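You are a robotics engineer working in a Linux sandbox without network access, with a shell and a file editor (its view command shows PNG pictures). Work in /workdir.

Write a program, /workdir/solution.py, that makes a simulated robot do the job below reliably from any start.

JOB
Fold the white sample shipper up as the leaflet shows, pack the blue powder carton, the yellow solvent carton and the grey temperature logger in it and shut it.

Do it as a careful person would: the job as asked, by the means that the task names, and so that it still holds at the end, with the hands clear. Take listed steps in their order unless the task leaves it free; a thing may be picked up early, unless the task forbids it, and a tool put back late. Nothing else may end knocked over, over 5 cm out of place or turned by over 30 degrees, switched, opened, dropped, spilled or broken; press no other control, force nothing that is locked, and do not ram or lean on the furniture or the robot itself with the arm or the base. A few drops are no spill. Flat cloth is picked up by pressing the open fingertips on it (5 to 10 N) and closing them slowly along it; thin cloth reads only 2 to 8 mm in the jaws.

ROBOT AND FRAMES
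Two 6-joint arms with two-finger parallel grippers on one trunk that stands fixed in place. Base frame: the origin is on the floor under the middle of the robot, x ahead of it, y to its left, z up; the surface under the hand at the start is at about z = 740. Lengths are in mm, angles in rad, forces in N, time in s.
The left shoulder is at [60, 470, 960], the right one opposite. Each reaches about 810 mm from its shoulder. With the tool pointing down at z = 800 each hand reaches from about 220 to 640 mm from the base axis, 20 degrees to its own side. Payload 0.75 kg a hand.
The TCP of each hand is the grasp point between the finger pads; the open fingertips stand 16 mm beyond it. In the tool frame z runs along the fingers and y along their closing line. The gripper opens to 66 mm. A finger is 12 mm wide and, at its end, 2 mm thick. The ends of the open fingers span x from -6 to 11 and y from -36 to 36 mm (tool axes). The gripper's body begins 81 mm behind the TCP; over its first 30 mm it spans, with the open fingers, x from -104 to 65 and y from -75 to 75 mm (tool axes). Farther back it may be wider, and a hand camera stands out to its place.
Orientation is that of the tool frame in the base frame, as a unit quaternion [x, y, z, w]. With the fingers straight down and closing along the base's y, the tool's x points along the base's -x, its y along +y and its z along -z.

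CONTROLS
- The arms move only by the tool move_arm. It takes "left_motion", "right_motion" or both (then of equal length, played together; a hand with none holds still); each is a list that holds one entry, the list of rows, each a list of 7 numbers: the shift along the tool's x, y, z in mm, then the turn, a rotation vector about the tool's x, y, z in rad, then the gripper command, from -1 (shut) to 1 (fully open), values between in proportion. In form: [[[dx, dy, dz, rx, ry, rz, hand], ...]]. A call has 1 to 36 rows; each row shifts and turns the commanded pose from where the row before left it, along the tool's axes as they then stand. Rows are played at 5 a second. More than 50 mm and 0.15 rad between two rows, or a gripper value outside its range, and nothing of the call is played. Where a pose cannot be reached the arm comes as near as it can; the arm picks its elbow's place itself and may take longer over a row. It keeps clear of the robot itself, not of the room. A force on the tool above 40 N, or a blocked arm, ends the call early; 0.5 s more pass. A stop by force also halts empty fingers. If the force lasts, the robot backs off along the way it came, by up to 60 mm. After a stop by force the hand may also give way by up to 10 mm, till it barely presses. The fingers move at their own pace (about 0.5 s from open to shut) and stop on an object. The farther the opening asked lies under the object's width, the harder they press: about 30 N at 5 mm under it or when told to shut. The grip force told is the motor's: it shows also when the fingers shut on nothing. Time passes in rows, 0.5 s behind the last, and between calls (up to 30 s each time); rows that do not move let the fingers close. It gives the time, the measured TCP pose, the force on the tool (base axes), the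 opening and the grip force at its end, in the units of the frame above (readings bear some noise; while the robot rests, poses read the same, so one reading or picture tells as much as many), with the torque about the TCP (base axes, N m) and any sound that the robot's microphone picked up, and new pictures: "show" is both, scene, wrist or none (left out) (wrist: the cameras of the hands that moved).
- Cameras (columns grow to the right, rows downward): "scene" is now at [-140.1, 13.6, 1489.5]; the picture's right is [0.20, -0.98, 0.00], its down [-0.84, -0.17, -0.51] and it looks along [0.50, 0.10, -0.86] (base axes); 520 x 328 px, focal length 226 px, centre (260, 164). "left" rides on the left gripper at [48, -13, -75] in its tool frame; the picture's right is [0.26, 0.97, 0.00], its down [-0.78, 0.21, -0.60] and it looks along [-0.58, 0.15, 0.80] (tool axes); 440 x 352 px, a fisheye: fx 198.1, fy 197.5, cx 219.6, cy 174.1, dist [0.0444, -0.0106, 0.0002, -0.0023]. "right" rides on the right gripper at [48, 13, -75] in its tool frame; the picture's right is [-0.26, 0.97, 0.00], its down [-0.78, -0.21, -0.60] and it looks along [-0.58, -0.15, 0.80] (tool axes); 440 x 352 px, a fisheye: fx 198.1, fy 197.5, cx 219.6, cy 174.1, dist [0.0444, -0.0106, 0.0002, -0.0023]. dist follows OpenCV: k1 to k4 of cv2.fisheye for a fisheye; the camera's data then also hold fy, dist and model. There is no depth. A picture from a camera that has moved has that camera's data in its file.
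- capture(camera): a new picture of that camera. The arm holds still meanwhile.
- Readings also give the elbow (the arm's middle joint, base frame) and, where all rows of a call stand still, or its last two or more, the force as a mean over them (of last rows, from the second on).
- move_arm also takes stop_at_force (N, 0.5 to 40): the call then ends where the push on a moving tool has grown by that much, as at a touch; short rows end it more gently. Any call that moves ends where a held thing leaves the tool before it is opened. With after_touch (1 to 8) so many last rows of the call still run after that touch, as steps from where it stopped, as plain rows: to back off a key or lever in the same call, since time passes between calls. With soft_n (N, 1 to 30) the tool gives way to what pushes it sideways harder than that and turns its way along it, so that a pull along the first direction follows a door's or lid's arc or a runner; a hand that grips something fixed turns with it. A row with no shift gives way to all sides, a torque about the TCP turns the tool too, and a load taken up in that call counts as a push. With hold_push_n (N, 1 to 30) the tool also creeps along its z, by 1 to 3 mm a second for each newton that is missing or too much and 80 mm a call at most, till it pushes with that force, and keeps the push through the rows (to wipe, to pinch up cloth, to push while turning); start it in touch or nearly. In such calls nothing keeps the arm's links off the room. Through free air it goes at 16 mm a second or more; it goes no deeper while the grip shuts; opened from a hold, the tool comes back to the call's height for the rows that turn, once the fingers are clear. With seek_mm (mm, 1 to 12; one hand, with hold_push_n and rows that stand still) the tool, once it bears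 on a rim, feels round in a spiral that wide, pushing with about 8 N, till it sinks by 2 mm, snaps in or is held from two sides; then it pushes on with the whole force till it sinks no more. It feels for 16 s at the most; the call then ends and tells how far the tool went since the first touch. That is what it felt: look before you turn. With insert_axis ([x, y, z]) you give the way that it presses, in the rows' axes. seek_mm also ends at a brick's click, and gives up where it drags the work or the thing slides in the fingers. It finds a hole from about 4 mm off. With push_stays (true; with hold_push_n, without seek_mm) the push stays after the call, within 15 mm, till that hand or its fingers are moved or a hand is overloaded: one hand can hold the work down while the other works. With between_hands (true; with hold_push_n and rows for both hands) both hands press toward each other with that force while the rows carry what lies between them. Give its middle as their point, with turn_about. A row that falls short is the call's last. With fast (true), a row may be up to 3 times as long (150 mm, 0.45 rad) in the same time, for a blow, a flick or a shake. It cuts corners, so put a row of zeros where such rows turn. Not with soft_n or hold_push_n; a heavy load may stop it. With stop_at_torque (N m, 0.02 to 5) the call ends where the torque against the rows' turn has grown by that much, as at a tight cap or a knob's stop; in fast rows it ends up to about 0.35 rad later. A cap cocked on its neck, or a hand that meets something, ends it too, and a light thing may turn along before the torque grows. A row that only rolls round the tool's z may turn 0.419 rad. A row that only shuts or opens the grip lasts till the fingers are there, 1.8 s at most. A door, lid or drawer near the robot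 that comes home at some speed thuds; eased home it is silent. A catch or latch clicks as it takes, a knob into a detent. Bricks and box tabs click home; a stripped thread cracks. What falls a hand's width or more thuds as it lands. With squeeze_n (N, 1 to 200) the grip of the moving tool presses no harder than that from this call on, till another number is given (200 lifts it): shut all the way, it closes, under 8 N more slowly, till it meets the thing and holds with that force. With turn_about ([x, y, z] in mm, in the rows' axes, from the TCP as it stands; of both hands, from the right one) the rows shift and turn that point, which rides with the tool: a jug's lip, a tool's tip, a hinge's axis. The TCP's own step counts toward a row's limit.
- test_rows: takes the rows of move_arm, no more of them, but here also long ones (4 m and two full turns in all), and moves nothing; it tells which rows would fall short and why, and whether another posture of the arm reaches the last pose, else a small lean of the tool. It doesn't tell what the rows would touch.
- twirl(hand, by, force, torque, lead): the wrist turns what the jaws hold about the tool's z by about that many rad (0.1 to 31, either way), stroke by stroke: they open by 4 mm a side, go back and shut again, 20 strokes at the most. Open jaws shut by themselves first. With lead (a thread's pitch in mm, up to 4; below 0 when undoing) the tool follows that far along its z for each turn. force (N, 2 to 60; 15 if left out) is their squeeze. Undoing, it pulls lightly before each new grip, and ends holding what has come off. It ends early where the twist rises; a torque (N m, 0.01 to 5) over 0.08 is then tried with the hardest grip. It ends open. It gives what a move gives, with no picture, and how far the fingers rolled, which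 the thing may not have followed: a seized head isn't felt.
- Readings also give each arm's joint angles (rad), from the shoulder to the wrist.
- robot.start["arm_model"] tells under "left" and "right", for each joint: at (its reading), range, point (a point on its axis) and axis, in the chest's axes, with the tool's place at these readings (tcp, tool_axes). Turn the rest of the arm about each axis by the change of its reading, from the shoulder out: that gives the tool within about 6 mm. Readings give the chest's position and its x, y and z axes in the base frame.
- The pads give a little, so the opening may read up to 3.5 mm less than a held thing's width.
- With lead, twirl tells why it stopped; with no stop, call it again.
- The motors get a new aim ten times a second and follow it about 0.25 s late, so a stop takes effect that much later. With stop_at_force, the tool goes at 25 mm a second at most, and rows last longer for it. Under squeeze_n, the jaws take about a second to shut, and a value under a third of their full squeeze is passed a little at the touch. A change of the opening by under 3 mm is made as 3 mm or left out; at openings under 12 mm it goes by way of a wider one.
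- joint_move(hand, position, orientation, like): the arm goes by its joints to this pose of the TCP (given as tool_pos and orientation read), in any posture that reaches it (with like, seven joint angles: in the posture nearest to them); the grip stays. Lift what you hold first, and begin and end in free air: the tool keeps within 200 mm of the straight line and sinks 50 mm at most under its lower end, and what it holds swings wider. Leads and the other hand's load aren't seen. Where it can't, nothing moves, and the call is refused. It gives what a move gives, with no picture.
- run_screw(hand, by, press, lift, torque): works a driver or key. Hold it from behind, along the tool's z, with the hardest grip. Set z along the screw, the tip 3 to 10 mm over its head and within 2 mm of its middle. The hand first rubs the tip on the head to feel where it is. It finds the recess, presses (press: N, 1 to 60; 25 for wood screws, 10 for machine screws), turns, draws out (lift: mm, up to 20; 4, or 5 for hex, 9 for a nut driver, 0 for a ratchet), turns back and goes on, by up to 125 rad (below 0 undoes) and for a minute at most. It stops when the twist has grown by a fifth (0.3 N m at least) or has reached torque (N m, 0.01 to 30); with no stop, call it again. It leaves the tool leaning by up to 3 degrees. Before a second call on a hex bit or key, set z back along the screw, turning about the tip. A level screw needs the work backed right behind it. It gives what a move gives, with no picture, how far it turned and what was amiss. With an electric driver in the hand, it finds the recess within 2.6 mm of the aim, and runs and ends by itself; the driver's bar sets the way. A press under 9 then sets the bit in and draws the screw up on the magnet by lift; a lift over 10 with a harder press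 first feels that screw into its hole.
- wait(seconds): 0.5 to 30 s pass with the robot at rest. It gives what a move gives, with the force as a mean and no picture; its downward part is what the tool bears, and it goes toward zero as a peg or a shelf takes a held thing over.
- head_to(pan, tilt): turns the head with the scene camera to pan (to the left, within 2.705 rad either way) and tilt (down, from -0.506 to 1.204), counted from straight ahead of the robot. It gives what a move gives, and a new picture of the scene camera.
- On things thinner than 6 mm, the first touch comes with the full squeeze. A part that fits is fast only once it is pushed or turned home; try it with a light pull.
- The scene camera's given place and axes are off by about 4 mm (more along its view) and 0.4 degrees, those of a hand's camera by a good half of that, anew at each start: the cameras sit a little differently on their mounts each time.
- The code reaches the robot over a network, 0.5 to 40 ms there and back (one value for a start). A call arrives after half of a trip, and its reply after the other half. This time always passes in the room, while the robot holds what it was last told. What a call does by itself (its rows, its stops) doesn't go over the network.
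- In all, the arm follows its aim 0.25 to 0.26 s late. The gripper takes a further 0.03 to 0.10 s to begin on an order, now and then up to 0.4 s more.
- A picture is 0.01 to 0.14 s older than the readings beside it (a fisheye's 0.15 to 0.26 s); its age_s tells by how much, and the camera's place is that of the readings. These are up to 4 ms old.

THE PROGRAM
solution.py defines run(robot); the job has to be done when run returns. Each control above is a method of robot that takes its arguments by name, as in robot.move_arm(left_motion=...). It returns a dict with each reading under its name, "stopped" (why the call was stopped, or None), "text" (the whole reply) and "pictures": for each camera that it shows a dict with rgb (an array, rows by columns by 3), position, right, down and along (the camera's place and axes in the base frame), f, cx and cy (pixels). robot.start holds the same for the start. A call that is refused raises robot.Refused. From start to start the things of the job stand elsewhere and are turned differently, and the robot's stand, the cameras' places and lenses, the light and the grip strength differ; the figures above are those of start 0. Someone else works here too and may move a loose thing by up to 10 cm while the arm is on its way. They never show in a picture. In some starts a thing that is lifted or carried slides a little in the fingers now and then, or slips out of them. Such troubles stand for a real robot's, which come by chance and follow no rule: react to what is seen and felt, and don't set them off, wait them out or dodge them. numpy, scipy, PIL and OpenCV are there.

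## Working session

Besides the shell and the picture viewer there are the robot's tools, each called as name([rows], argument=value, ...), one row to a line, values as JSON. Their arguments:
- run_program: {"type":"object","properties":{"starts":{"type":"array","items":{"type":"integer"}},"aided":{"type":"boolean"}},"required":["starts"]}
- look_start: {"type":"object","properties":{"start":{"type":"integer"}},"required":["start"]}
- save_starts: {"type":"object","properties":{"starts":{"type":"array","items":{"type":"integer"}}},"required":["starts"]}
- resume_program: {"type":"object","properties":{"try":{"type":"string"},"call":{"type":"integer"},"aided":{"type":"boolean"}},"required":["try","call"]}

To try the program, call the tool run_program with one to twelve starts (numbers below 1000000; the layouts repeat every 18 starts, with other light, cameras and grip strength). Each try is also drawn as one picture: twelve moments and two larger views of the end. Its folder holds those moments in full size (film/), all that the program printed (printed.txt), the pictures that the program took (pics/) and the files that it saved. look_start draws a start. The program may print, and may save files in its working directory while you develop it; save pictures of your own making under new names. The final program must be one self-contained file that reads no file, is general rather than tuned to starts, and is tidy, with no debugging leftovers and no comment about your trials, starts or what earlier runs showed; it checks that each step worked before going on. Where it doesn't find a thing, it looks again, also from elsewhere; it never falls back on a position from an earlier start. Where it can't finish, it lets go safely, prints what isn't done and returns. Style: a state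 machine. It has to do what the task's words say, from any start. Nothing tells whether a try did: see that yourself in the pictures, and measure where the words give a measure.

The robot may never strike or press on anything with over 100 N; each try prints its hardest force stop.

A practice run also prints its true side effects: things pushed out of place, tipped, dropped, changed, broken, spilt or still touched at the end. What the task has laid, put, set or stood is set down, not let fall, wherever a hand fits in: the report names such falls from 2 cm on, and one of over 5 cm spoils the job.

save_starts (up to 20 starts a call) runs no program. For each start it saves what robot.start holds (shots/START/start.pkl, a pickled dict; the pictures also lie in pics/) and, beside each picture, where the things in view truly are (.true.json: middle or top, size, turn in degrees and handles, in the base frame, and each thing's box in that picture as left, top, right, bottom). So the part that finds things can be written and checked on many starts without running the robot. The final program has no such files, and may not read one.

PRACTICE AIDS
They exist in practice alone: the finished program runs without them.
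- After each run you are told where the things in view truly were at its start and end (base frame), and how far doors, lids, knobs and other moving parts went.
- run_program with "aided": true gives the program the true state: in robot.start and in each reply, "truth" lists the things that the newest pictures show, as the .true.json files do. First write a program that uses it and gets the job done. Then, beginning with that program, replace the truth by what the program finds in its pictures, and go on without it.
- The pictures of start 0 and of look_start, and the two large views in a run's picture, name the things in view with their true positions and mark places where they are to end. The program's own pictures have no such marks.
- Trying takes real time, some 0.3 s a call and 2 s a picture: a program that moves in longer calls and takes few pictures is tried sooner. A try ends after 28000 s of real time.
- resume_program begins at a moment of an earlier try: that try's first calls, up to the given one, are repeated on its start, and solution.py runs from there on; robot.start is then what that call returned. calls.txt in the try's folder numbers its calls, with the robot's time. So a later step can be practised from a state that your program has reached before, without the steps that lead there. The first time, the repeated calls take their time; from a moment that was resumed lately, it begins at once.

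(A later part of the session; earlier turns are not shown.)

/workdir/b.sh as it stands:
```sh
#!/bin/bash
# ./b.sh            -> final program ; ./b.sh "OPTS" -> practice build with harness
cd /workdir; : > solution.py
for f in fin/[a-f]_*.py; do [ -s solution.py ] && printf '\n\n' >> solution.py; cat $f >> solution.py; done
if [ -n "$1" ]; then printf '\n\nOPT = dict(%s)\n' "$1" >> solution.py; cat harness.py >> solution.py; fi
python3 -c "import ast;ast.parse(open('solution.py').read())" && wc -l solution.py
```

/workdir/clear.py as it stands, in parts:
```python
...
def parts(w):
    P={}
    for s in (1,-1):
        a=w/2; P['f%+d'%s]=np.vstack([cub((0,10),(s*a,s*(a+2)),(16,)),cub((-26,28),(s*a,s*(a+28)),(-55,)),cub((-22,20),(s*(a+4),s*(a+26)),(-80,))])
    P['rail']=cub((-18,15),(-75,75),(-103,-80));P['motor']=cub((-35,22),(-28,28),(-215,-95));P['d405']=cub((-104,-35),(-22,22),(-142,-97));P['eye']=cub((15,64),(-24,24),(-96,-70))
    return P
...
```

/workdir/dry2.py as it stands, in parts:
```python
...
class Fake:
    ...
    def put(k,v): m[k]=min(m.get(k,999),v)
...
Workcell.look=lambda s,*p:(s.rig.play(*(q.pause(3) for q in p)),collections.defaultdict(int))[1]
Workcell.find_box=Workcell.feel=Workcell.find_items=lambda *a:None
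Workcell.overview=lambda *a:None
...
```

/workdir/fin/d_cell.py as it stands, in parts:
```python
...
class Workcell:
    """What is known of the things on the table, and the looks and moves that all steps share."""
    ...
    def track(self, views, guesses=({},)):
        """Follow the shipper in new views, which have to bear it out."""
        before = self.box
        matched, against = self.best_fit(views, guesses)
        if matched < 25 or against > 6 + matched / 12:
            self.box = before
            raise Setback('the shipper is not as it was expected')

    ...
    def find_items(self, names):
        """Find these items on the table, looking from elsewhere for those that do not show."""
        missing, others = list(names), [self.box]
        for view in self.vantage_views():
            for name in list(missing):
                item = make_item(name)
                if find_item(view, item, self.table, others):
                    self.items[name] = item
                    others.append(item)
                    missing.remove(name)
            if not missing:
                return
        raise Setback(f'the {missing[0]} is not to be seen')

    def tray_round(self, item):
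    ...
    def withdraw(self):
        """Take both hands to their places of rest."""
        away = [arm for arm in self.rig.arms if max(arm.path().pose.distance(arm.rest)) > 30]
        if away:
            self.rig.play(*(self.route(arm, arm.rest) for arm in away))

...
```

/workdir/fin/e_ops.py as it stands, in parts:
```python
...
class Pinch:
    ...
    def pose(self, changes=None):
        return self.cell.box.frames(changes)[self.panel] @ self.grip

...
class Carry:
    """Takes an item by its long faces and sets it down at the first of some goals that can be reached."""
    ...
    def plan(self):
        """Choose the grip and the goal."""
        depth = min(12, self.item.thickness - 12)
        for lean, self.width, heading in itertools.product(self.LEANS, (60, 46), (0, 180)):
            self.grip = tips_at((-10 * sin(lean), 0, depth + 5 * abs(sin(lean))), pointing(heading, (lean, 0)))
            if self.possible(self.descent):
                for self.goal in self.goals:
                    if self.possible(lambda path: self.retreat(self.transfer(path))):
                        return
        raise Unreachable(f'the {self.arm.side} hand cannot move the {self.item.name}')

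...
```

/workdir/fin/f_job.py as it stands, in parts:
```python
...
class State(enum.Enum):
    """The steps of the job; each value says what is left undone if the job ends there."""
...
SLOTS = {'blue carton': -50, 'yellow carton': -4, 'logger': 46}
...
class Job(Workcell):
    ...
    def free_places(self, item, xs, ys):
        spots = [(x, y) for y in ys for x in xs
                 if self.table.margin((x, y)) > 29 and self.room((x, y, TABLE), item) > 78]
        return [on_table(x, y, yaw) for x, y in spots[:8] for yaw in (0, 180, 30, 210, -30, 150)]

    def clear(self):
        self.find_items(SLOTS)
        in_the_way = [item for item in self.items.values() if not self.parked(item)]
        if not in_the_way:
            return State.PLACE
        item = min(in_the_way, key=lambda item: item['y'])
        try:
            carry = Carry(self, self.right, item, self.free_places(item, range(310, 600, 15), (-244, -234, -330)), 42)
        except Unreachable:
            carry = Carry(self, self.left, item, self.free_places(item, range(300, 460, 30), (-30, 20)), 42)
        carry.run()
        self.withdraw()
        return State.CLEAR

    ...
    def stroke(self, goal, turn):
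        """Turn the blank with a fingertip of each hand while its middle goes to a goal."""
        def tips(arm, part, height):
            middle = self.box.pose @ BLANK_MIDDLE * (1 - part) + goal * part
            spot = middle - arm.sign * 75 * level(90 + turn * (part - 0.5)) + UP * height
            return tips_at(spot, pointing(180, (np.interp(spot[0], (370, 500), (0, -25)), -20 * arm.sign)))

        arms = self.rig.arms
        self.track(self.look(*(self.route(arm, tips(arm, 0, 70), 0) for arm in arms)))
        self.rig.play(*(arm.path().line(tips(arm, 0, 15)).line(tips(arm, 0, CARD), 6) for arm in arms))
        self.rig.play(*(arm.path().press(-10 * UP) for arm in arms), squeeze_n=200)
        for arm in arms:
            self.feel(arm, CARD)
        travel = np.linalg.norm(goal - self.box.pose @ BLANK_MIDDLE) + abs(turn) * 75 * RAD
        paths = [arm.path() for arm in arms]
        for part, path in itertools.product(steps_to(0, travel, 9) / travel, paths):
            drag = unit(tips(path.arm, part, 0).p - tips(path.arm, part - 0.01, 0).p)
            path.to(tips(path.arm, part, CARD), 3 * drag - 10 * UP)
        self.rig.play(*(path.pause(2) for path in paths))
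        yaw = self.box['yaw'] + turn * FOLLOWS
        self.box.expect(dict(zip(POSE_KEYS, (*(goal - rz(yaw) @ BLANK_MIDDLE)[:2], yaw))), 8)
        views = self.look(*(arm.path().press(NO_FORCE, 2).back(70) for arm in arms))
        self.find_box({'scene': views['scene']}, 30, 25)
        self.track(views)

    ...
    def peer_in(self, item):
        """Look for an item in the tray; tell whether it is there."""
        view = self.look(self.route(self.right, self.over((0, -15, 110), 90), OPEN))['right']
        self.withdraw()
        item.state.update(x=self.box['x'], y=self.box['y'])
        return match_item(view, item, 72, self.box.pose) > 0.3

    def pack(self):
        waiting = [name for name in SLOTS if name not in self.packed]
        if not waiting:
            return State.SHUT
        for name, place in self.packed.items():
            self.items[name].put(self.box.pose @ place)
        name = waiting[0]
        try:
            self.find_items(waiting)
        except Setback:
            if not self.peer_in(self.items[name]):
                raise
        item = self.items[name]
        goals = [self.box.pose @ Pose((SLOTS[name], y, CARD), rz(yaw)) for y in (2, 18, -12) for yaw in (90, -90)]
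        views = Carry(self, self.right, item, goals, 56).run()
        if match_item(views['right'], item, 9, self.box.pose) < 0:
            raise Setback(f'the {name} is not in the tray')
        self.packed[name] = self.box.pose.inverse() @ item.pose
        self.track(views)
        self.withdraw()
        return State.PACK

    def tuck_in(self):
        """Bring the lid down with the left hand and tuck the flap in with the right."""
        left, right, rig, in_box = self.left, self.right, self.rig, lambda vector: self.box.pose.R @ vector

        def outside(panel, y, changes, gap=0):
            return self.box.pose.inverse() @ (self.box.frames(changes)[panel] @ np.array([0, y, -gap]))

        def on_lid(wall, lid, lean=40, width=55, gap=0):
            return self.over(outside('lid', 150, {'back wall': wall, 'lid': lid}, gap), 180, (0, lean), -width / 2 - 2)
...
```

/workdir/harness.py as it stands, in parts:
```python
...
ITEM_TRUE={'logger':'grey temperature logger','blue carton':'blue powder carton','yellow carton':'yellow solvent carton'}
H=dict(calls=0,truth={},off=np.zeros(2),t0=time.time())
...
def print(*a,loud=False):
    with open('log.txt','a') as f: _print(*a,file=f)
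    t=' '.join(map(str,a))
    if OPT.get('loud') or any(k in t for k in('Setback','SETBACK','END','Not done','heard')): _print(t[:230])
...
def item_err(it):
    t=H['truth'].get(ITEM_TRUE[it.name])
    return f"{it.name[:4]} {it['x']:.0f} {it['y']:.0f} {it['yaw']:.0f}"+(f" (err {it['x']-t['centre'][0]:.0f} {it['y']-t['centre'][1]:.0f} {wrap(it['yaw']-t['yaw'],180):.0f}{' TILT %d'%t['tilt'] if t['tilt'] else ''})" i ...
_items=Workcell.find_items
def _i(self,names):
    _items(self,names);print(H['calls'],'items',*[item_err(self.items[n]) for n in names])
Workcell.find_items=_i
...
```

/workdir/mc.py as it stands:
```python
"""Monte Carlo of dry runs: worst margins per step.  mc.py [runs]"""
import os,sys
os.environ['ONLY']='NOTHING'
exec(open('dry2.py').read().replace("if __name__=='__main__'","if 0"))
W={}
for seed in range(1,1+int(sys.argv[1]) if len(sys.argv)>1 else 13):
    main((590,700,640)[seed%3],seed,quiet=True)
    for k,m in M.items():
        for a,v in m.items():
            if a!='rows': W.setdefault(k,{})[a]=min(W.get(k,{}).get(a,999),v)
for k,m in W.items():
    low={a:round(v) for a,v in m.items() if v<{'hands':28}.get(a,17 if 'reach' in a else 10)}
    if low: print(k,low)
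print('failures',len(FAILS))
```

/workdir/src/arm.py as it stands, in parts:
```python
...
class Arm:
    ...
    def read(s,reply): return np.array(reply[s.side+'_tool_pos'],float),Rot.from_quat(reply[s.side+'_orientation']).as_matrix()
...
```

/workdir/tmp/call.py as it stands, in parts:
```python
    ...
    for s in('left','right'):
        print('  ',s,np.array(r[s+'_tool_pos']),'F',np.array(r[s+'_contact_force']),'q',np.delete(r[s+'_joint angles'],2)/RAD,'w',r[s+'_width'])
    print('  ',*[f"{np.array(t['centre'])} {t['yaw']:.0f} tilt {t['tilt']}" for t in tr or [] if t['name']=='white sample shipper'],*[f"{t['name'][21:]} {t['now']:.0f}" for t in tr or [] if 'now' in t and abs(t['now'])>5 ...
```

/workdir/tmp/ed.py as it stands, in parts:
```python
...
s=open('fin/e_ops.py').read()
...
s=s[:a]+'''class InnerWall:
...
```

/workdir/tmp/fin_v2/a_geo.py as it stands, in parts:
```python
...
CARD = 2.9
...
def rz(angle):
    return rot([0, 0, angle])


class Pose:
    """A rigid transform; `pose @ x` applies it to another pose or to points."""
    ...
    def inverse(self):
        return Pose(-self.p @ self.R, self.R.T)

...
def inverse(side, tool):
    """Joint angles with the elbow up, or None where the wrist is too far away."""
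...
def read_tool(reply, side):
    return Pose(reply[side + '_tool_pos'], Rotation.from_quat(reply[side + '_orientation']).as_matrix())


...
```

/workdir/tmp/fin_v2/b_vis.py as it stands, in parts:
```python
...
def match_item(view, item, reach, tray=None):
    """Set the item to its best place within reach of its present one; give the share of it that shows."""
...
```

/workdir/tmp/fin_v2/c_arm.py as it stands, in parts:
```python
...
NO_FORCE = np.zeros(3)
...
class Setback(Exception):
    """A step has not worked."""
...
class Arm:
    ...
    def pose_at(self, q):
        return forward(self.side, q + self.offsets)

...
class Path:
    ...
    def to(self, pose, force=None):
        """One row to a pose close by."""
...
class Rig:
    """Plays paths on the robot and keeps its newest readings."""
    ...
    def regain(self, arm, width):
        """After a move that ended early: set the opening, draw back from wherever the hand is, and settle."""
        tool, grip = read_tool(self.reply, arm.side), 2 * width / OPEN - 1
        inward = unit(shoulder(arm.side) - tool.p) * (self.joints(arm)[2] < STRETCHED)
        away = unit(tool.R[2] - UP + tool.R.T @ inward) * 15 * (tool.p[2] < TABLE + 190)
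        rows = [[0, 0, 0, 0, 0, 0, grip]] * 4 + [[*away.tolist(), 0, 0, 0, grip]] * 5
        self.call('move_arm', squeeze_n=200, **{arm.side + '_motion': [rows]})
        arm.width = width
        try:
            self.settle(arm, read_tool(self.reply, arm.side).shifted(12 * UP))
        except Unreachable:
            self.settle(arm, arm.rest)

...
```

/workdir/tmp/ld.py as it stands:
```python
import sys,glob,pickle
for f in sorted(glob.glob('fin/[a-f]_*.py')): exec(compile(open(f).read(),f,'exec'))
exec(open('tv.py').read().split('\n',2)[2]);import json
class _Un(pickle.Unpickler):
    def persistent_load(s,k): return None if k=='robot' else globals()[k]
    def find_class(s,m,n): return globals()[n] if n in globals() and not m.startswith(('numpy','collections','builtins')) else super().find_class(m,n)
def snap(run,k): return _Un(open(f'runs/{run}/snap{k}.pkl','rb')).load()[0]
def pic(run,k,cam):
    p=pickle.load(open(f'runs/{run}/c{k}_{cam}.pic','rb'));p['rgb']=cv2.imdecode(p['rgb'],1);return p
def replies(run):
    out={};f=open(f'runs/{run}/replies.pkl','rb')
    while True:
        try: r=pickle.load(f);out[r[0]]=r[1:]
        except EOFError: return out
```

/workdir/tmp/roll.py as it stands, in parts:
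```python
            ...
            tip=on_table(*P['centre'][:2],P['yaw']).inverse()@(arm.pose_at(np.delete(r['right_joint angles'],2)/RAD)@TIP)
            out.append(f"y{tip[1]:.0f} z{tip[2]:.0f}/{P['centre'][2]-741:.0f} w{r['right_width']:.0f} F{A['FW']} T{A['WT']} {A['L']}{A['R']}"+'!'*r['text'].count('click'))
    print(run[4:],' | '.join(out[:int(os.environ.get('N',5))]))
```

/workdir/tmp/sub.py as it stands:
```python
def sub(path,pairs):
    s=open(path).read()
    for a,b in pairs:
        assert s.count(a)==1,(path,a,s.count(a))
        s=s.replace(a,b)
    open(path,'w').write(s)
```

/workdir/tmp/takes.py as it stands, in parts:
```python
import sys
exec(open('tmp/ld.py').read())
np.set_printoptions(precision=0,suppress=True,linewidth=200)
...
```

resume_program(try="053_start16", call=184, aided=true)

```text
start 16: the program ran to its end; ended at 610 s after 12 calls; force stops 0; side effects: none; picture: runs/055_start16/film.png
truly, at the start (base frame, mm): white sample shipper middle [462.0, 234.0, 741.0], turned -13.0 degrees; blue powder carton middle [467.0, -94.0, 755.0], turned -137.0 degrees; white sample shipper inside top [462.0, 236.0, 743.0], turned -13.0 degrees; yellow solvent carton middle [532.0, 30.0, 755.0], turned 5.0 degrees; grey temperature logger middle [465.0, -191.0, 749.0], turned 162.0 degrees; white sample shipper left side middle [356.0, 259.0, 741.0], turned to 0.0 degrees (shut 90.0, open 0.0); white sample shipper back wall middle [480.0, 313.0, 741.0], turned to -0.0 degrees (shut 90.0, open 0.0); white sample shipper left back ear middle [375.0, 337.0, 741.0], turned to 0.0 degrees (shut 90.0, open 0.0); white sample shipper front wall middle [443.0, 156.0, 741.0], turned to -0.0 degrees (shut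 90.0, open 0.0); white sample shipper left front ear middle [338.0, 178.0, 741.0], turned to -0.0 degrees (shut 90.0, open 0.0); white sample shipper wall top middle [438.0, 131.0, 741.0], turned to -0.0 degrees (shut 90.0, open 0.0); white sample shipper inner wall middle [432.0, 108.0, 741.0], turned to 0.0 degrees (shut 90.0, open 0.0); white sample shipper left lid wing middle [403.0, 411.0, 741.0], turned to 0.0 degrees (shut 90.0, open 0.0); white sample shipper lid middle [497.0, 386.0, 741.0], turned to -0.0 degrees (shut 90.0, open 0.0); white sample shipper right side middle [567.0, 210.0, 741.0], turned to 0.0 degrees (shut 90.0, open 0.0); white sample shipper right back ear middle [585.0, 288.0, 741.0], turned to 0.0 degrees (shut 90.0, open 0.0)
truly, at the end (base frame, mm): white sample shipper middle [384.0, 23.0, 741.0], turned -1.0 degrees; blue powder carton middle [414.0, -248.0, 755.0], turned -179.0 degrees; white sample shipper inside top [384.0, 24.0, 743.0], turned -1.0 degrees; yellow solvent carton middle [552.0, -251.0, 755.0], turned 0.0 degrees; grey temperature logger middle [481.0, -249.0, 749.0], turned 180.0 degrees; white sample shipper lid flap middle [387.0, 250.0, 742.0], turned to 0.4 degrees (shut 90.0, open 0.0); white sample shipper left lid wing middle [289.0, 183.0, 742.0], turned to 1.2 degrees (shut 90.0, open 0.0); white sample shipper lid middle [386.0, 179.0, 742.0], turned to 0.0 degrees (shut 90.0, open 0.0); white sample shipper right lid wing middle [484.0, 180.0, 742.0], turned to 0.7 degrees (shut 90.0, open 0.0); white sample shipper left back ear middle [322.0, 80.0, 763.0], turned to 87.2 degrees (shut 90.0, open 0.0); white sample shipper back wall middle [385.0, 103.0, 742.0], turned to 0.0 degrees (shut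 90.0, open 0.0)
truly, parts that move: white sample shipper left side turns from 90 (shut) to 0 (open) degrees: 0 at the start, 0 to 146.5 on the way, 89.8 at the end; white sample shipper back wall turns from 90 (shut) to 0 (open) degrees: -0 at the start, -2.2 to 3.1 on the way, 0 at the end; white sample shipper left back ear turns from 90 (shut) to 0 (open) degrees: 0 at the start, -27.9 to 150.3 on the way, 87.2 at the end; white sample shipper front wall turns from 90 (shut) to 0 (open) degrees: -0 at the start, -1.6 to 90.5 on the way, 89.4 at the end; white sample shipper left front ear turns from 90 (shut) to 0 (open) degrees: -0 at the start, -27.9 to 150 on the way, 89.5 at the end; white sample shipper wall top turns from 90 (shut) to 0 (open) degrees: -0 at the start, -0.6 to 98.2 on the way, 80.3 at the end; white sample shipper inner wall turns from 90 (shut) to 0 (open) degrees: 0 at the start, 0 to 109.6 on the way, 98.6 at the end; white sample shipper left lid wing turns from 90 (shut) to 0 (open) degrees: 0 at the start, 0 to 1.5 on the way, 1.2 at the end
191 lock.seat heard: click, click
END t=610 real=458 at 384 23 -1 err -5 4 1 LBE87(-0) LS90(-1) IW99(-2) WT80(+2) FW89(+1) LFE90(-0) RFE90(-1) RBE88(-0) RS90(-1)
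```

```bash
cd /workdir && grep -v -E "feel|stroke" runs/055_start16/log.txt | cut -c1-150 | head -40
```

```text
== 184 LOCK t=578 real=431
185 lock.press_rim 235-0 at 385 23 -1 err -5 3 1 LBE87(+0) LS90(-0) IW108(-13) WT70(+14) FW90(+0) LFE90(-4) RFE90(-1) RBE88(-0) RS90(-2)
188 lock.straddle 197-0 at 385 23 -1 err -6 4 1 IW108(-13) WT70(+14) LFE90(-6) RFE90(-4)
190  > seat.squeeze r [ 22.2 -55.3  12. ] F[4. 3. 7.] w8.3 385 24 742 -1 0 IW110
191 lock.seat heard: click, click
191  > lock.seat r [ 22.5 -55.5   8.9] F[ 8.  9. 12.] w9.4 385 24 742 -1 0 IW100 WT80
192  > lock.seat r [ 21.3 -57.1   3.1] F[-1. -2. 19.] w9.1 384 23 742 -1 0
193  > lock.seat r [ 20.8 -56.9   3.4] F[-7. -9.  6.] w8.8 384 23 741 -1 0
194  > lock.seat r [ 20.7 -55.3  12. ] F[ 8.  9. -7.] w66.0 384 23 741 -1 0
== 196 LID t=610 real=458
halted
END t=610 real=458 at 384 23 -1 err -5 4 1 LBE87(-0) LS90(-1) IW99(-2) WT80(+2) FW89(+1) LFE90(-0) RFE90(-1) RBE88(-0) RS90(-1)
```

```bash
cd /workdir; grep -E "^== .*(PACK|SHUT)" runs/053_start10/log.txt; cat >> harness.py <<'EOF'
def drops(*parts):
    old=Rig.play;parts=list(parts)
    def play(self,*paths,**kw):
        if sys._getframe(1).f_code.co_name=='run' and len(paths[0].steps)>12 and all(s[1]==0 for s in paths[0].steps) and parts:
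            k=parts.pop(0);p=paths[0]
            if k is not None:
                n=int(np.argmin([abs(p.arm.pose_at(s[0]).p[1]-k) for s in p.steps]));q=p.steps[n][0]
                p.steps=p.steps[:n+1]+[(q,0,NO_FORCE,0)]*2+[(q,46,NO_FORCE,0)]*4;old(self,p,show='both')
                print('dropped',[(t['name'][:6],t['centre'],t['yaw'],t['tilt']) for n,t in H['truth'].items() if n in ITEM_TRUE.values()]);raise Setback('dropped')
        return old(self,*paths,**kw)
    Rig.play=play
EOF
sed -n '/^def match_item/,$p' fin/b_vis.py
```

```text
== 205 PACK t=676 real=818
== 211 PACK t=699 real=835
== 217 PACK t=722 real=851
== 223 PACK t=742 real=867
== 223 SHUT t=742 real=867
def match_item(view, item, reach, tray=None):
    """Set the item to its best place within reach of its present one; give the share of it that shows."""
    step, half = 1.5, 70 + reach
    line = np.arange(-half, half + 0.1, step)
    middle = item.pose @ (UP * item.thickness)
    evidence = item_evidence(view, item, middle + np.stack([*np.meshgrid(line, line), np.zeros((len(line),) * 2)], -1), tray)
    outline = np.array([(x, y, 0) for x, y in item.panels['base'][3]])
    results = []
    for yaw in np.arange(0, 180, 3):
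        top, bottom = (view.shadow(on_table(item['x'], item['y'], yaw) @ (outline + UP * z), middle[2])
                       for z in (item.thickness, 0))
        template = np.zeros((len(line) - 2 * int(reach / step),) * 2, np.float32)
        for corners, weight in ((np.vstack([top, bottom]), 0.3), (top, 1.0)):
            spots = ((corners - middle)[:, :2] / step + (len(template) - 1) / 2) * 8
            cv2.fillConvexPoly(template, cv2.convexHull(spots.astype(np.int32)), weight, shift=3)
        scores = cv2.GaussianBlur(cv2.matchTemplate(evidence, template, cv2.TM_CCORR), (0, 0), 1)
        _, score, _, place = cv2.minMaxLoc(scores)
        results.append((score, *((np.array(place) - (len(scores) - 1) / 2) * step), yaw, score / template.sum()))
    results = np.array(results)
    results[:, 0] += np.roll(results[:, 0], 1) + np.roll(results[:, 0], -1)
    _, dx, dy, yaw, share = results[results[:, 0].argmax()]
    item.state.update(x=item['x'] + dx, y=item['y'] + dy, yaw=yaw)
    return share


def find_item(view, item, table, others):
    """Look for an item anywhere on the table, but not where other bodies are; tell whether it was found."""
    mask = view.from_above(item_colour(view, item.name)) > 0.4
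    if item.name == 'logger':
        mask &= ~grown(view.from_above(np.maximum(view.blue, view.yellow)) > 0.4, 4)
        mask &= ~np.any([footprint(view, body, 6) for body in others], 0)
    teal = view.from_above(view.table)
    best = (0.12, None)
    for blob in blobs(grown(mask, 1)):
        middle = MAP_POINTS[blob].mean(0)
        if 40 < blob.sum() < 600 and table.margin(middle) > -70 and middle[0] < table.back + 40:
            item.state.update(zip('xy', view.shadow(middle, TABLE + item.thickness)))
            share = match_item(view, item, 24)
            surround = teal[footprint(view, item, 28) & ~footprint(view, item, 16)].mean()
            if share > 0.3:
                best = max(best, (share * surround, dict(item.state)), key=lambda entry: entry[0])
    item.state.update(best[1] or {})
    return best[1] is not None
```

```bash
cd /workdir && ./b.sh "resume='053_start10/snap205', setbacks=8, pre='drops(-35,None,-160,None,-98)'"
```

```text
2148 solution.py
```

resume_program(try="053_start10", call=205, aided=true)

```text
start 10: the program ran to its end; ended at 1023 s after 149 calls; force stops 0; side effects: blue powder carton was let fall 3 cm into its place; picture: runs/056_start10/film.png
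truly, at the start (base frame, mm): white sample shipper middle [465.0, 260.0, 741.0], turned -13.0 degrees; blue powder carton middle [433.0, -108.0, 755.0], turned -106.0 degrees; white sample shipper inside top [466.0, 262.0, 743.0], turned -13.0 degrees; yellow solvent carton middle [514.0, -34.0, 755.0], turned -171.0 degrees; grey temperature logger middle [383.0, 52.0, 749.0], turned 150.0 degrees; white sample shipper left side middle [360.0, 284.0, 741.0], turned to 0.0 degrees (shut 90.0, open 0.0); white sample shipper left front ear middle [342.0, 204.0, 741.0], turned to -0.0 degrees (shut 90.0, open 0.0); white sample shipper left back ear middle [378.0, 363.0, 741.0], turned to 0.0 degrees (shut 90.0, open 0.0); white sample shipper inner wall middle [436.0, 134.0, 741.0], turned to 0.0 degrees (shut 90.0, open 0.0); white sample shipper front wall middle [447.0, 182.0, 741.0], turned to -0.0 degrees (shut 90.0, open 0.0); white sample shipper back wall middle [483.0, 339.0, 741.0], turned to -0.0 degrees (shut 90.0, open 0.0); white sample shipper wall top middle [442.0, 157.0, 741.0], turned to -0.0 degrees (shut 90.0, open 0.0); white sample shipper left lid wing middle [406.0, 437.0, 741.0], turned to 0.0 degrees (shut 90.0, open 0.0); white sample shipper lid middle [500.0, 413.0, 741.0], turned to -0.0 degrees (shut 90.0, open 0.0); white sample shipper right side middle [571.0, 236.0, 741.0], turned to 0.0 degrees (shut 90.0, open 0.0); white sample shipper right front ear middle [552.0, 156.0, 741.0], turned to -0.0 degrees (shut 90.0, open 0.0)
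truly, at the end (base frame, mm): white sample shipper middle [382.0, -30.0, 741.0], turned 0.0 degrees; blue powder carton middle [331.0, -40.0, 758.0], turned -84.0 degrees; white sample shipper inside top [382.0, -28.0, 743.0], turned 0.0 degrees; yellow solvent carton middle [424.0, -247.0, 755.0], turned 179.0 degrees; grey temperature logger middle [503.0, -246.0, 749.0], turned 0.0 degrees; white sample shipper lid flap middle [383.0, 139.0, 859.0], turned to 58.9 degrees (shut 90.0, open 0.0); white sample shipper left lid wing middle [300.0, 94.0, 819.0], turned to 88.1 degrees (shut 90.0, open 0.0); white sample shipper lid middle [383.0, 102.0, 806.0], turned to 0.7 degrees (shut 90.0, open 0.0); white sample shipper wall top middle [381.0, -86.0, 785.0], turned to 87.5 degrees (shut 90.0, open 0.0); white sample shipper right lid wing middle [465.0, 93.0, 819.0], turned to 88.0 degrees (shut 90.0, open 0.0); white sample shipper front wall middle [381.0, -89.0, 763.0], turned to 89.3 degrees (shut 90.0, open 0.0); white sample shipper inner wall middle [381.0, -82.0, 764.0], turned to 91.5 degrees (shut 90.0, open 0.0)
truly, parts that move: white sample shipper left side turns from 90 (shut) to 0 (open) degrees: 0 at the start, 0 to 146.7 on the way, 89 at the end; white sample shipper left front ear turns from 90 (shut) to 0 (open) degrees: -0 at the start, -28.1 to 151.4 on the way, 89.5 at the end; white sample shipper left back ear turns from 90 (shut) to 0 (open) degrees: 0 at the start, -28 to 150.1 on the way, 88.8 at the end; white sample shipper inner wall turns from 90 (shut) to 0 (open) degrees: 0 at the start, 0 to 107.9 on the way, 91.5 at the end; white sample shipper front wall turns from 90 (shut) to 0 (open) degrees: -0 at the start, -2.3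 to 90.5 on the way, 89.3 at the end; white sample shipper back wall turns from 90 (shut) to 0 (open) degrees: -0 at the start, -4.3 to 82.5 on the way, 41.2 at the end; white sample shipper wall top turns from 90 (shut) to 0 (open) degrees: -0 at the start, -0.6 to 97.6 on the way, 87.5 at the end; white sample shipper left lid wing turns from 90 (shut) to 0 (open) degrees: 0 at the start, 0 to 150.2 on the way, 88.1 at the end
209 SETBACK [('pack', 1903), ('run', 1525), ('play', 2146)]
Setback while packing the items: dropped.
228 SETBACK [('pack', 1903), ('plan', 1483)]
Setback while packing the items: the right hand cannot move the blue carton.
246 SETBACK [('pack', 1903), ('plan', 1483)]
Setback while packing the items: the right hand cannot move the blue carton.
264 SETBACK [('pack', 1903), ('plan', 1483)]
Setback while packing the items: the right hand cannot move the blue carton.
282 SETBACK [('pack', 1903), ('plan', 1483)]
Setback while packing the items: the right hand cannot move the blue carton.
300 SETBACK [('pack', 1903), ('plan', 1483)]
Setback while packing the items: the right hand cannot move the blue carton.
318 SETBACK [('pack', 1903), ('plan', 1483)]
Setback while packing the items: the right hand cannot move the blue carton.
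336 SETBACK [('pack', 1903), ('plan', 1483)]
Setback while packing the items: the right hand cannot move the blue carton.
354 SETBACK [('pack', 1903), ('plan', 1483)]
END t=1022 real=774 at 382 -30 0 err 2 1 -0 LW88(+1) LBE89(+0) LS89(+3) IW92(+3) BW41(+0) FL59(-0) WT88(-6) LFE90(-8) FW89(+1) RFE90(-1) RW88(+2) RBE89(+0) RS90(-2)
```

```bash
cd /workdir && grep -v -E "feel|stroke" runs/056_start10/log.txt | cut -c1-210 | head -70
```

```text
== 205 PACK t=676 real=536
206 items blue 352 -247 0 (err 1 1 -1) yell 430 -244 0 (err 6 3 1) logg 502 -243 0 (err -1 3 0)
207 match 0.77 blue 357 -247 0 (err 6 1 -1)
dropped [('blue p', [331.0, -40.0, 758.0], -84.0, 0), ('yellow', [424.0, -247.0, 755.0], 179.0, 0), ('grey t', [503.0, -246.0, 749.0], 0.0, 0)]
209 SETBACK [('pack', 1903), ('run', 1525), ('play', 2146)]
Setback while packing the items: dropped.
215 recover.find_box 181-0 at 382 -30 0 err 2 1 0 LW88(+2) LBE89(+0) LS89(+1) IW92(+4) BW41(+1) FL59(+1) WT88(-6) LFE90(-8) FW89(+1) RFE90(-1) RW88(+0) RBE89(+0) RS90(-2)
== 215 PACK t=704 real=556
228 match 0.92 blue 333 -41 96 (err 2 -1 0)
228 SETBACK [('pack', 1903), ('plan', 1483)]
Setback while packing the items: the right hand cannot move the blue carton.
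233 recover.find_box 178-0 at 382 -30 0 err 2 1 -0 WT88(-6) LFE90(-8)
== 233 PACK t=745 real=583
246 match 0.92 blue 333 -39 96 (err 2 1 0)
246 SETBACK [('pack', 1903), ('plan', 1483)]
Setback while packing the items: the right hand cannot move the blue carton.
251 recover.find_box 166-0 at 382 -30 0 err 3 1 -0 WT88(-6) LFE90(-8)
== 251 PACK t=786 real=608
264 match 0.93 blue 334 -41 96 (err 3 -1 0)
264 SETBACK [('pack', 1903), ('plan', 1483)]
Setback while packing the items: the right hand cannot move the blue carton.
269 recover.find_box 181-0 at 382 -30 0 err 3 1 0 WT88(-6) LFE90(-8)
== 269 PACK t=826 real=634
282 match 0.94 blue 334 -39 96 (err 3 1 0)
282 SETBACK [('pack', 1903), ('plan', 1483)]
Setback while packing the items: the right hand cannot move the blue carton.
287 recover.find_box 166-0 at 382 -30 0 err 1 0 -0 WT88(-6) LFE90(-8)
== 287 PACK t=867 real=659
300 match 0.93 blue 334 -40 96 (err 3 -0 0)
300 SETBACK [('pack', 1903), ('plan', 1483)]
Setback while packing the items: the right hand cannot move the blue carton.
305 recover.find_box 187-0 at 382 -30 0 err 2 1 -0 WT88(-6) LFE90(-8)
== 305 PACK t=908 real=690
318 match 0.92 blue 333 -39 96 (err 2 1 0)
318 SETBACK [('pack', 1903), ('plan', 1483)]
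Setback while packing the items: the right hand cannot move the blue carton.
323 recover.find_box 153-0 at 382 -30 0 err 1 -0 -0 WT88(-6) LFE90(-8)
== 323 PACK t=948 real=719
336 match 0.93 blue 333 -41 96 (err 2 -1 0)
336 SETBACK [('pack', 1903), ('plan', 1483)]
Setback while packing the items: the right hand cannot move the blue carton.
341 recover.find_box 194-0 at 382 -30 0 err 2 1 -0 WT88(-6) LFE90(-8)
== 341 PACK t=989 real=749
354 match 0.93 blue 333 -40 96 (err 2 0 0)
354 SETBACK [('pack', 1903), ('plan', 1483)]
the right hand cannot move the blue carton
halted
END t=1022 real=774 at 382 -30 0 err 2 1 -0 LW88(+1) LBE89(+0) LS89(+3) IW92(+3) BW41(+0) FL59(-0) WT88(-6) LFE90(-8) FW89(+1) RFE90(-1) RW88(+2) RBE89(+0) RS90(-2)
```

```bash
cd /workdir && cat > tmp/slips.py <<'EOF'
import sys
exec(open('tmp/ld.py').read())
np.set_printoptions(precision=0,suppress=True,linewidth=200)
for d in sorted(sum((glob.glob('runs/'+p) for p in sys.argv[1:]),[])):
    run=d[5:]
    try: R=replies(run)
    except: continue
    out=[]
    for k,(name,w,kw,r,tr) in R.items():
        if name=='move_arm' and w.split('.')[-1] in('clear','pack') and kw.get('squeeze_n') and k+1 in R:
            side=[a[:-7] for a in kw if a.endswith('_motion')][0]
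            if r[side+'_width']<20: out.append('MISS');continue
            its=[t for t in tr if any(c in t['name'] for c in('carton','logger'))]
            if not its: continue
            t0=min(its,key=lambda t:np.linalg.norm(np.array(t['centre'])-r[side+'_tool_pos']));r1=R[k+1][3]
            t1=[t for t in R[k+1][4] if t['name']==t0['name']]
            if not t1: out.append('?');continue
            a,b=(read_tool(x,side).inverse()@np.array(t['centre'],float) for x,t in((r,t0),(r1,t1[0])))
            out.append(f"{np.linalg.norm(a-b):.0f}"+(f"/t{t1[0]['tilt']}" if t1[0]['tilt']>2 else '')+('STOP' if r1['stopped'] else ''))
    print(run,*out,end=' | ')
EOF
python3 tmp/slips.py '04[3-7]*' '050*' '053*'
```

```text
043_start1 1 1 4 | 043_start10 7 1 3 2 | 043_start11 3 2 4 | 043_start12 2 3 4/t3 | 043_start13 4 5 6 3 | 043_start16 1 2 5 2 | 044_start1 2 | 044_start12 4 2 2 | 044_start13 4 5 6 2 | 044_start16 1 1 5 1 | 045_start1 2 1 3 4 3 3 | 045_start10 6 1 3 3 | 045_start11 2 3 3 | 045_start12 2 3 4 | 045_start3 | 045_start4 4 8 2 7 3 | 047_start10 7 4 4 3 8 7 6 | 047_start12 2 2 2 | 047_start13 4 5 7 2 5 5 4 | 047_start3 7 6 3 9 8 7 | 047_start4 5 9 3 8 3 6 6 6 | 047_start8 0 5 2 2 5 5 5 | 050_start12 3 2 3 | 050_start16 0 2 5 2 | 050_start17 3 6 8 | 050_start20 1 4 | 050_start23 4 7 | 050_start24 4 4 2 | 050_start25 2 1 2 | 050_start27 1 6 2 | 050_start29 3 2 1 3 2 2 | 050_start32 4 3 3 | 053_start10 7 2 3 4 8 7 6 | 053_start12 3 2 2 4 4 3 | 053_start16 1 1 2/t18 5 2 | 053_start20 1 MISS 7 5 8 7 | 053_start23 5 6 MISS 7 8 10/t3 7 | 053_start24 4 4 1 4 4 5 | 053_start25 1 1 1 3 3 2 | 053_start27 1 5 2 3 2 3 | 053_start32 3 4 3 4 4 4 | 
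```

```bash
cd /workdir && grep -E "items|match" runs/053_start16/log.txt | cut -c1-130 | head -12; python3 - <<'EOF'
exec(open('tmp/ld.py').read())
R=replies('053_start16')
for k in range(26,31):
    name,w,kw,r,tr=R[k];print(k,w,r['right_tool_pos'],r['left_tool_pos'],r['right_width'],r['right_contact_force'],[(t['name'][:4],t['centre'],t['yaw'],t['tilt']) for t in tr if any(c in t['name'] for c in('carton','logger'))])
EOF
```

```text
13 items blue 454 -86 36 (err -13 8 -7) yell 523 36 3 (err -9 6 -2) logg 455 -182 162 (err -10 9 0)
14 match 0.75 logg 464 -183 162 (err -1 8 0)
19 items blue 455 -86 42 (err -12 8 -1) yell 523 36 3 (err -9 6 -2) logg 331 -240 177 (err -8 8 -3)
20 match 0.86 blue 463 -86 42 (err -4 8 -1)
25 items blue 394 -236 177 (err -21 12 -4) yell 523 36 3 (err -9 6 -2) logg 332 -239 177 (err -7 9 -3)
26 match 0.74 logg 338 -242 0 (err -1 6 0)
31 items blue 407 -237 0 (err -7 11 -1) yell 523 36 3 (err -9 6 -2) logg 470 -240 0 (err -11 9 0)
32 match 0.86 yell 526 33 6 (err -6 3 1)
37 items blue 406 -236 0 (err -8 12 -1) yell 357 -25 177 (err -10 8 -2) logg 470 -240 0 (err -11 9 0)
38 match 0.88 yell 362 -27 0 (err -5 6 1)
43 items blue 407 -237 0 (err -7 11 -1) yell 542 -243 0 (err -10 8 0) logg 473 -240 0 (err -8 9 0)
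26 clear [339.0, -244.8, 820.7] [288.8, 450.0, 1000.3] 59.5 [-6.1, -6.4, 3.0] [('blue', [415.0, -248.0, 755.0], -179.0, 0), ('yell', [532.0, 30.0, 755.0], 5.0, 0), ('grey', [339.0, -248.0, 749.0], -180.0, 0)]
27 clear [345.1, -248.0, 760.0] [288.9, 450.2, 1000.4] 33.0 [2.2, 2.0, 8.1] [('blue', [415.0, -248.0, 755.0], -179.0, 0), ('yell', [532.0, 30.0, 755.0], 5.0, 0), ('grey', [339.0, -246.0, 749.0], 180.0, 0)]
28 clear [482.6, -250.5, 767.1] [288.9, 450.2, 1000.5] 33.0 [-4.4, -2.2, 11.3] [('blue', [414.0, -248.0, 755.0], -179.0, 0), ('yell', [532.0, 30.0, 755.0], 5.0, 0), ('grey', [477.0, -249.0, 758.0], 180.0, 18)]
29 clear [481.9, -250.5, 820.1] [288.8, 450.2, 1000.5] 39.0 [-1.1, -0.8, -6.5] [('blue', [414.0, -248.0, 755.0], -179.0, 0), ('yell', [532.0, 30.0, 755.0], 5.0, 0), ('grey', [481.0, -249.0, 749.0], 180.0, 0)]
30 clear.withdraw [291.7, -450.9, 998.1] [288.8, 450.2, 1000.6] 39.0 [8.7, 2.2, 2.5] [('blue', [414.0, -248.0, 755.0], -179.0, 0), ('yell', [532.0, 30.0, 755.0], 5.0, 0), ('grey', [481.0, -249.0, 749.0], 180.0, 0)]
```

```bash
cd /workdir && cat > tmp/ed.py <<'EOF'
exec(open('tmp/sub.py').read())
sub('fin/e_ops.py',[("itertools.product(self.LEANS, (60, 46), (0, 180))","itertools.product(self.LEANS, (60, 46, self.across + 7), (0, 180))")])
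sub('fin/d_cell.py',[
('"""Find these items on the table, looking from elsewhere for those that do not show."""','"""Find these items on the table, looking from elsewhere if need be; give those that do not show."""'),
("""            if not missing:
                return
        raise Setback(f'the {missing[0]} is not to be seen')
""","""            if not missing:
                break
        return missing
"""),
])
sub('fin/f_job.py',[
("""        self.find_items(SLOTS)
""","""        for name in self.find_items(SLOTS):
            raise Setback(f'the {name} is not to be seen')
"""),
("item) > 78]","item) > 84]"),
("""        name = waiting[0]
        try:
            self.find_items(waiting)
        except Setback:
            if not self.peer_in(self.items[name]):
                raise
        item = self.items[name]
        goals = [self.box.pose @ Pose((SLOTS[name], y, CARD), rz(yaw)) for y in (2, 18, -12) for yaw in (90, -90)]
        views = Carry(self, self.right, item, goals, 56).run()
        if match_item(views['right'], item, 9, self.box.pose) < 0:
            raise Setback(f'the {name} is not in the tray')
        self.packed[name] = self.box.pose.inverse() @ item.pose
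        self.track(views)
        self.withdraw()
        return State.PACK
""","""        missing = self.find_items(waiting)
        for name in missing:
            if not self.peer_in(self.items[name]):
                raise Setback(f'the {name} is not to be seen')
        for name in missing + waiting:
            with contextlib.suppress(NoGrip):
                return self.put_in(self.items[name])
            if name in missing and abs((self.box.pose.inverse() @ self.items[name].pose.p)[0] - SLOTS[name]) < 20:
                return self.count_in(self.items[name])
        item = self.items[waiting[0]]
        Carry(self, self.left, item, self.free_places(item, range(300, 460, 30), (-150, -180)), 42).run()
        self.withdraw()
        return State.PACK
"""),
("""    def pack(self):
""","""    def put_in(self, item):
        slot = SLOTS[item.name]
        goals = [self.box.pose @ Pose((slot, y, CARD), rz(yaw)) for y in (2, 18, -12) for yaw in (90, -90)]
        views = Carry(self, self.right, item, goals, 56).run()
        if match_item(views['right'], item, 9, self.box.pose) < 0:
            raise Setback(f'the {item.name} is not in the tray')
        self.track(views)
        self.withdraw()
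        return self.count_in(item)

    def count_in(self, item):
        self.packed[item.name] = self.box.pose.inverse() @ item.pose
        return State.PACK

    def pack(self):
"""),
])
EOF
grep -h "match" runs/053_start*/log.txt | awk '{print $4, $3}' | sort | awk '{a[$1]=a[$1]" "$2} END {for (k in a) print k, a[k]}' | cut -c1-420; sed -n '/^def item_colour/,/^def match_item/p' fin/b_vis.py
```

```text
logg  0.51 0.56 0.59 0.61 0.62 0.62 0.62 0.63 0.64 0.65 0.65 0.66 0.66 0.68 0.68 0.68 0.70 0.71 0.72 0.72 0.73 0.73 0.73 0.73 0.73 0.74 0.74 0.74 0.74 0.74 0.75 0.84
yell  0.75 0.78 0.79 0.79 0.80 0.81 0.81 0.82 0.82 0.83 0.83 0.84 0.85 0.85 0.86 0.87 0.87 0.87 0.88 0.90 0.91 0.91 0.92 0.92 0.93 0.94
blue  0.53 0.77 0.77 0.79 0.80 0.80 0.80 0.81 0.82 0.82 0.83 0.84 0.84 0.86 0.86 0.86 0.86 0.91 0.92 0.92 0.92 0.93 0.93 0.95
def item_colour(view, name):
    return {'blue carton': view.blue, 'yellow carton': view.yellow}.get(name, view.card)


def closed(image, size):
    return cv2.morphologyEx(image, cv2.MORPH_CLOSE, cv2.getStructuringElement(cv2.MORPH_ELLIPSE, (size, size)))


def item_evidence(view, item, points, tray):
    """How much these points speak for or against an item. In the tray, only colour or print tell it from card."""
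    own, pixels = item_colour(view, item.name), view.project(points)
    others = sum(colour for colour in (view.blue, view.yellow) if colour is not own)
    if tray is None:
        return closed(sample(np.maximum(own, 0.8 * view.grey * (1 - others)) - view.table - others, pixels), 9)
    if item.name == 'logger':
        paper = closed(view.light, 7)
        floor = (abs(tray.inverse() @ points - [0, 3, 0])[..., :2] < [76, 46]).all(-1)
        marks = sample(ramp(1 - view.light / (paper + 10), 0.12, 0.22) * closed(view.grey, 7), pixels) * floor
    else:
        marks = sample(own, pixels)
    return 1.3 * closed(marks, 17) - 2 * closed(sample(others, pixels), 17) - 0.3


def match_item(view, item, reach, tray=None):
```

```bash
cd /workdir && cat > tmp/ed.py <<'EOF'
s=open('fin/f_job.py').read()
a=s.index('    def put_in(self');b=s.index('    def tuck_in(self')
s=s[:a]+'''    def put_in(self, item):
        """Carry an item to its slot in the tray; tell whether there was a way to."""
        goals = [self.box.pose @ Pose((SLOTS[item.name], y, CARD), rz(yaw)) for y in (2, 18, -12) for yaw in (90, -90)]
        try:
            carry = Carry(self, self.right, item, goals, 56)
        except Unreachable:
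            return False
        views = carry.run()
        if match_item(views['right'], item, 9, self.box.pose) < 0.1:
            raise Setback(f'the {item.name} is not in the tray')
        self.track(views)
        self.withdraw()
        return True

    def pack(self):
        waiting = [name for name in SLOTS if name not in self.packed]
        if not waiting:
            return State.SHUT
        for name, place in self.packed.items():
            self.items[name].put(self.box.pose @ place)
        fallen_in = self.find_items(waiting)
        for name in fallen_in:
            if not self.peer_in(self.items[name]):
                raise Setback(f'the {name} is not to be seen')
        for name in fallen_in + waiting:
            place = lambda: self.box.pose.inverse() @ self.items[name].pose
            if self.put_in(self.items[name]) or name in fallen_in and abs(place().p[0] - SLOTS[name]) < 20:
                self.packed[name] = place()
                return State.PACK
        raise Setback(f'there is no room to grip the {waiting[0]}')

'''+s[b:]
open('fin/f_job.py','w').write(s)
s=open('harness.py').read()
s=s.replace("    _items(self,names);print(H['calls'],'items',*[item_err(self.items[n]) for n in names])","    m=_items(self,names);print(H['calls'],'items',*[item_err(self.items[n]) for n in names if n not in m],'missing'*bool(m),*m);return m")
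open('harness.py','w').write(s)
s=open('dry2.py').read()
s=s.replace("Workcell.find_box=Workcell.feel=Workcell.find_items=lambda *a:None","Workcell.find_box=Workcell.feel=lambda *a:None;Workcell.find_items=lambda *a:[]")
open('dry2.py','w').write(s)
EOF
python3 tmp/ed.py; python3 mc.py 3; ./b.sh "resume='053_start10/snap205', setbacks=6, stop='SHUT', pre='drops(-35,None,-160,None,-84)'"
```

```text
front_wall.seat {'rfing': 7}
lid.fold {'lbox': 9}
shut.tuck_in {'lbox': -11}
shut.lift_off {'lbox': -10}
failures 0
2148 solution.pyTraceback (most recent call last):
  File "/workdir/tmp/ed.py", line 2, in <module>
    a=s.index('    def put_in(self');b=s.index('    def tuck_in(self')
ValueError: substring not found
```

resume_program(try="053_start10", call=205, aided=true)

```text
start 10: the program ran to its end; ended at 942 s after 113 calls; force stops 0; side effects: ship powder was dropped, not set down; blue powder carton was let fall 5 cm into its place; picture: runs/057_start10/film.png
truly, at the start (base frame, mm): white sample shipper middle [465.0, 260.0, 741.0], turned -13.0 degrees; blue powder carton middle [433.0, -108.0, 755.0], turned -106.0 degrees; white sample shipper inside top [466.0, 262.0, 743.0], turned -13.0 degrees; yellow solvent carton middle [514.0, -34.0, 755.0], turned -171.0 degrees; grey temperature logger middle [383.0, 52.0, 749.0], turned 150.0 degrees; white sample shipper left side middle [360.0, 284.0, 741.0], turned to 0.0 degrees (shut 90.0, open 0.0); white sample shipper left front ear middle [342.0, 204.0, 741.0], turned to -0.0 degrees (shut 90.0, open 0.0); white sample shipper left back ear middle [378.0, 363.0, 741.0], turned to 0.0 degrees (shut 90.0, open 0.0); white sample shipper inner wall middle [436.0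, 134.0, 741.0], turned to 0.0 degrees (shut 90.0, open 0.0); white sample shipper front wall middle [447.0, 182.0, 741.0], turned to -0.0 degrees (shut 90.0, open 0.0); white sample shipper back wall middle [483.0, 339.0, 741.0], turned to -0.0 degrees (shut 90.0, open 0.0); white sample shipper wall top middle [442.0, 157.0, 741.0], turned to -0.0 degrees (shut 90.0, open 0.0); white sample shipper left lid wing middle [406.0, 437.0, 741.0], turned to 0.0 degrees (shut 90.0, open 0.0); white sample shipper lid middle [500.0, 413.0, 741.0], turned to -0.0 degrees (shut 90.0, open 0.0); white sample shipper right side middle [571.0, 236.0, 741.0], turned to 0.0 degrees (shut 90.0, open 0.0); white sample shipper right front ear middle [552.0, 156.0, 741.0], turned to -0.0 degrees (shut 90.0, open 0.0)
truly, at the end (base frame, mm): white sample shipper middle [382.0, -30.0, 741.0], turned 0.0 degrees; blue powder carton middle [332.0, -43.0, 758.0], turned -84.0 degrees; white sample shipper inside top [382.0, -28.0, 743.0], turned 0.0 degrees; yellow solvent carton middle [424.0, -247.0, 755.0], turned 179.0 degrees; grey temperature logger middle [503.0, -246.0, 749.0], turned 0.0 degrees; white sample shipper lid flap middle [383.0, 139.0, 859.0], turned to 58.9 degrees (shut 90.0, open 0.0); white sample shipper left lid wing middle [300.0, 94.0, 819.0], turned to 88.1 degrees (shut 90.0, open 0.0); white sample shipper lid middle [383.0, 102.0, 806.0], turned to 0.7 degrees (shut 90.0, open 0.0); white sample shipper wall top middle [381.0, -86.0, 785.0], turned to 87.5 degrees (shut 90.0, open 0.0); white sample shipper right lid wing middle [465.0, 93.0, 819.0], turned to 88.0 degrees (shut 90.0, open 0.0); white sample shipper front wall middle [381.0, -89.0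, 763.0], turned to 89.3 degrees (shut 90.0, open 0.0); white sample shipper inner wall middle [381.0, -82.0, 764.0], turned to 91.5 degrees (shut 90.0, open 0.0)
truly, parts that move: white sample shipper left side turns from 90 (shut) to 0 (open) degrees: 0 at the start, 0 to 89 on the way, 89 at the end; white sample shipper left front ear turns from 90 (shut) to 0 (open) degrees: -0 at the start, -0 to -0 on the way, -0 at the end; white sample shipper left back ear turns from 90 (shut) to 0 (open) degrees: 0 at the start, 0 to 88.8 on the way, 88.8 at the end; white sample shipper inner wall turns from 90 (shut) to 0 (open) degrees: 0 at the start, 0 to 91.5 on the way, 91.5 at the end; white sample shipper front wall turns from 90 (shut) to 0 (open) degrees: -0 at the start, -0 to 89.3 on the way, 89.3 at the end; white sample shipper back wall turns from 90 (shut) to 0 (open) degrees: -0 at the start, -0 to 41.2 on the way, 41.2 at the end; white sample shipper wall top turns from 90 (shut) to 0 (open) degrees: -0 at the start, -0 to 87.5 on the way, 87.5 at the end; white sample shipper left lid wing turns from 90 (shut) to 0 (open) degrees: 0 at the start, 0 to 88.1 on the way, 88.1 at the end
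209 SETBACK [('pack', 1903), ('run', 1525), ('play', 2146)]
Setback while packing the items: dropped.
228 SETBACK [('pack', 1903), ('plan', 1483)]
Setback while packing the items: the right hand cannot move the blue carton.
246 SETBACK [('pack', 1903), ('plan', 1483)]
Setback while packing the items: the right hand cannot move the blue carton.
264 SETBACK [('pack', 1903), ('plan', 1483)]
Setback while packing the items: the right hand cannot move the blue carton.
282 SETBACK [('pack', 1903), ('plan', 1483)]
Setback while packing the items: the right hand cannot move the blue carton.
300 SETBACK [('pack', 1903), ('plan', 1483)]
Setback while packing the items: the right hand cannot move the blue carton.
318 SETBACK [('pack', 1903), ('plan', 1483)]
END t=942 real=173 at 382 -30 0 err 2 0 -0 LW88(+1) LBE89(+0) LS89(+3) IW92(+3) BW41(+0) FL59(+0) WT88(-6) LFE90(-8) FW89(+1) RFE90(-2) RW88(+1) RBE89(+0) RS90(-2)
```

```bash
cd /workdir && grep -v -E "feel|stroke|find_box|Setback" runs/057_start10/log.txt | cut -c1-170 | head -60
```

```text
== 205 PACK t=676 real=1
206 items blue 352 -247 0 (err 1 1 -1) yell 430 -244 0 (err 6 3 1) logg 502 -243 0 (err -1 3 0)
207 match 0.77 blue 355 -248 0 (err 4 -0 -1)
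dropped [('blue p', [332.0, -43.0, 758.0], -84.0, 0), ('yellow', [424.0, -247.0, 755.0], 179.0, 0), ('grey t', [503.0, -246.0, 749.0], 0.0, 0)]
209 SETBACK [('pack', 1903), ('run', 1525), ('play', 2146)]
== 215 PACK t=704 real=19
228 match 0.93 blue 334 -42 96 (err 2 1 0)
228 SETBACK [('pack', 1903), ('plan', 1483)]
== 233 PACK t=745 real=45
246 match 0.93 blue 335 -43 96 (err 3 -0 0)
246 SETBACK [('pack', 1903), ('plan', 1483)]
== 251 PACK t=786 real=73
264 match 0.93 blue 335 -43 96 (err 3 0 0)
264 SETBACK [('pack', 1903), ('plan', 1483)]
== 269 PACK t=827 real=98
282 match 0.94 blue 335 -43 96 (err 3 0 0)
282 SETBACK [('pack', 1903), ('plan', 1483)]
== 287 PACK t=868 real=123
300 match 0.93 blue 335 -42 96 (err 3 1 0)
300 SETBACK [('pack', 1903), ('plan', 1483)]
== 305 PACK t=909 real=148
318 match 0.93 blue 335 -42 96 (err 3 1 0)
318 SETBACK [('pack', 1903), ('plan', 1483)]
the right hand cannot move the blue carton
halted
END t=942 real=173 at 382 -30 0 err 2 0 -0 LW88(+1) LBE89(+0) LS89(+3) IW92(+3) BW41(+0) FL59(+0) WT88(-6) LFE90(-8) FW89(+1) RFE90(-2) RW88(+1) RBE89(+0) RS90(-2)
```

```bash
cd /workdir && cat > tmp/ed0.py <<'EOF'
exec(open('tmp/sub.py').read())
sub('fin/e_ops.py',[("itertools.product(self.LEANS, (60, 46), (0, 180))","itertools.product(self.LEANS, (60, 46, self.across + 7), (0, 180))")])
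sub('fin/d_cell.py',[
('"""Find these items on the table, looking from elsewhere for those that do not show."""','"""Find these items on the table, looking from elsewhere if need be; give those that do not show."""'),
("""            if not missing:
                return
        raise Setback(f'the {missing[0]} is not to be seen')
""","""            if not missing:
                break
        return missing
"""),
])
sub('fin/f_job.py',[
("""        self.find_items(SLOTS)
""","""        missing = self.find_items(SLOTS)
        if missing:
            raise Setback(f'the {missing[0]} is not to be seen')
"""),
("item) > 78]","item) > 84]"),
])
EOF
python3 tmp/ed0.py && sed -i "s/s.index('    def put_in(self')/s.index('    def pack(self')/" tmp/ed.py && python3 tmp/ed.py && python3 mc.py 3 && ./b.sh "resume='053_start10/snap205', setbacks=5, stop='SHUT', pre='drops(-35,None,-160,None,-84)'"
```

```text
front_wall.seat {'rfing': 7}
lid.fold {'lbox': 9}
shut.tuck_in {'lbox': -11}
shut.lift_off {'lbox': -10}
failures 0
2159 solution.py
```

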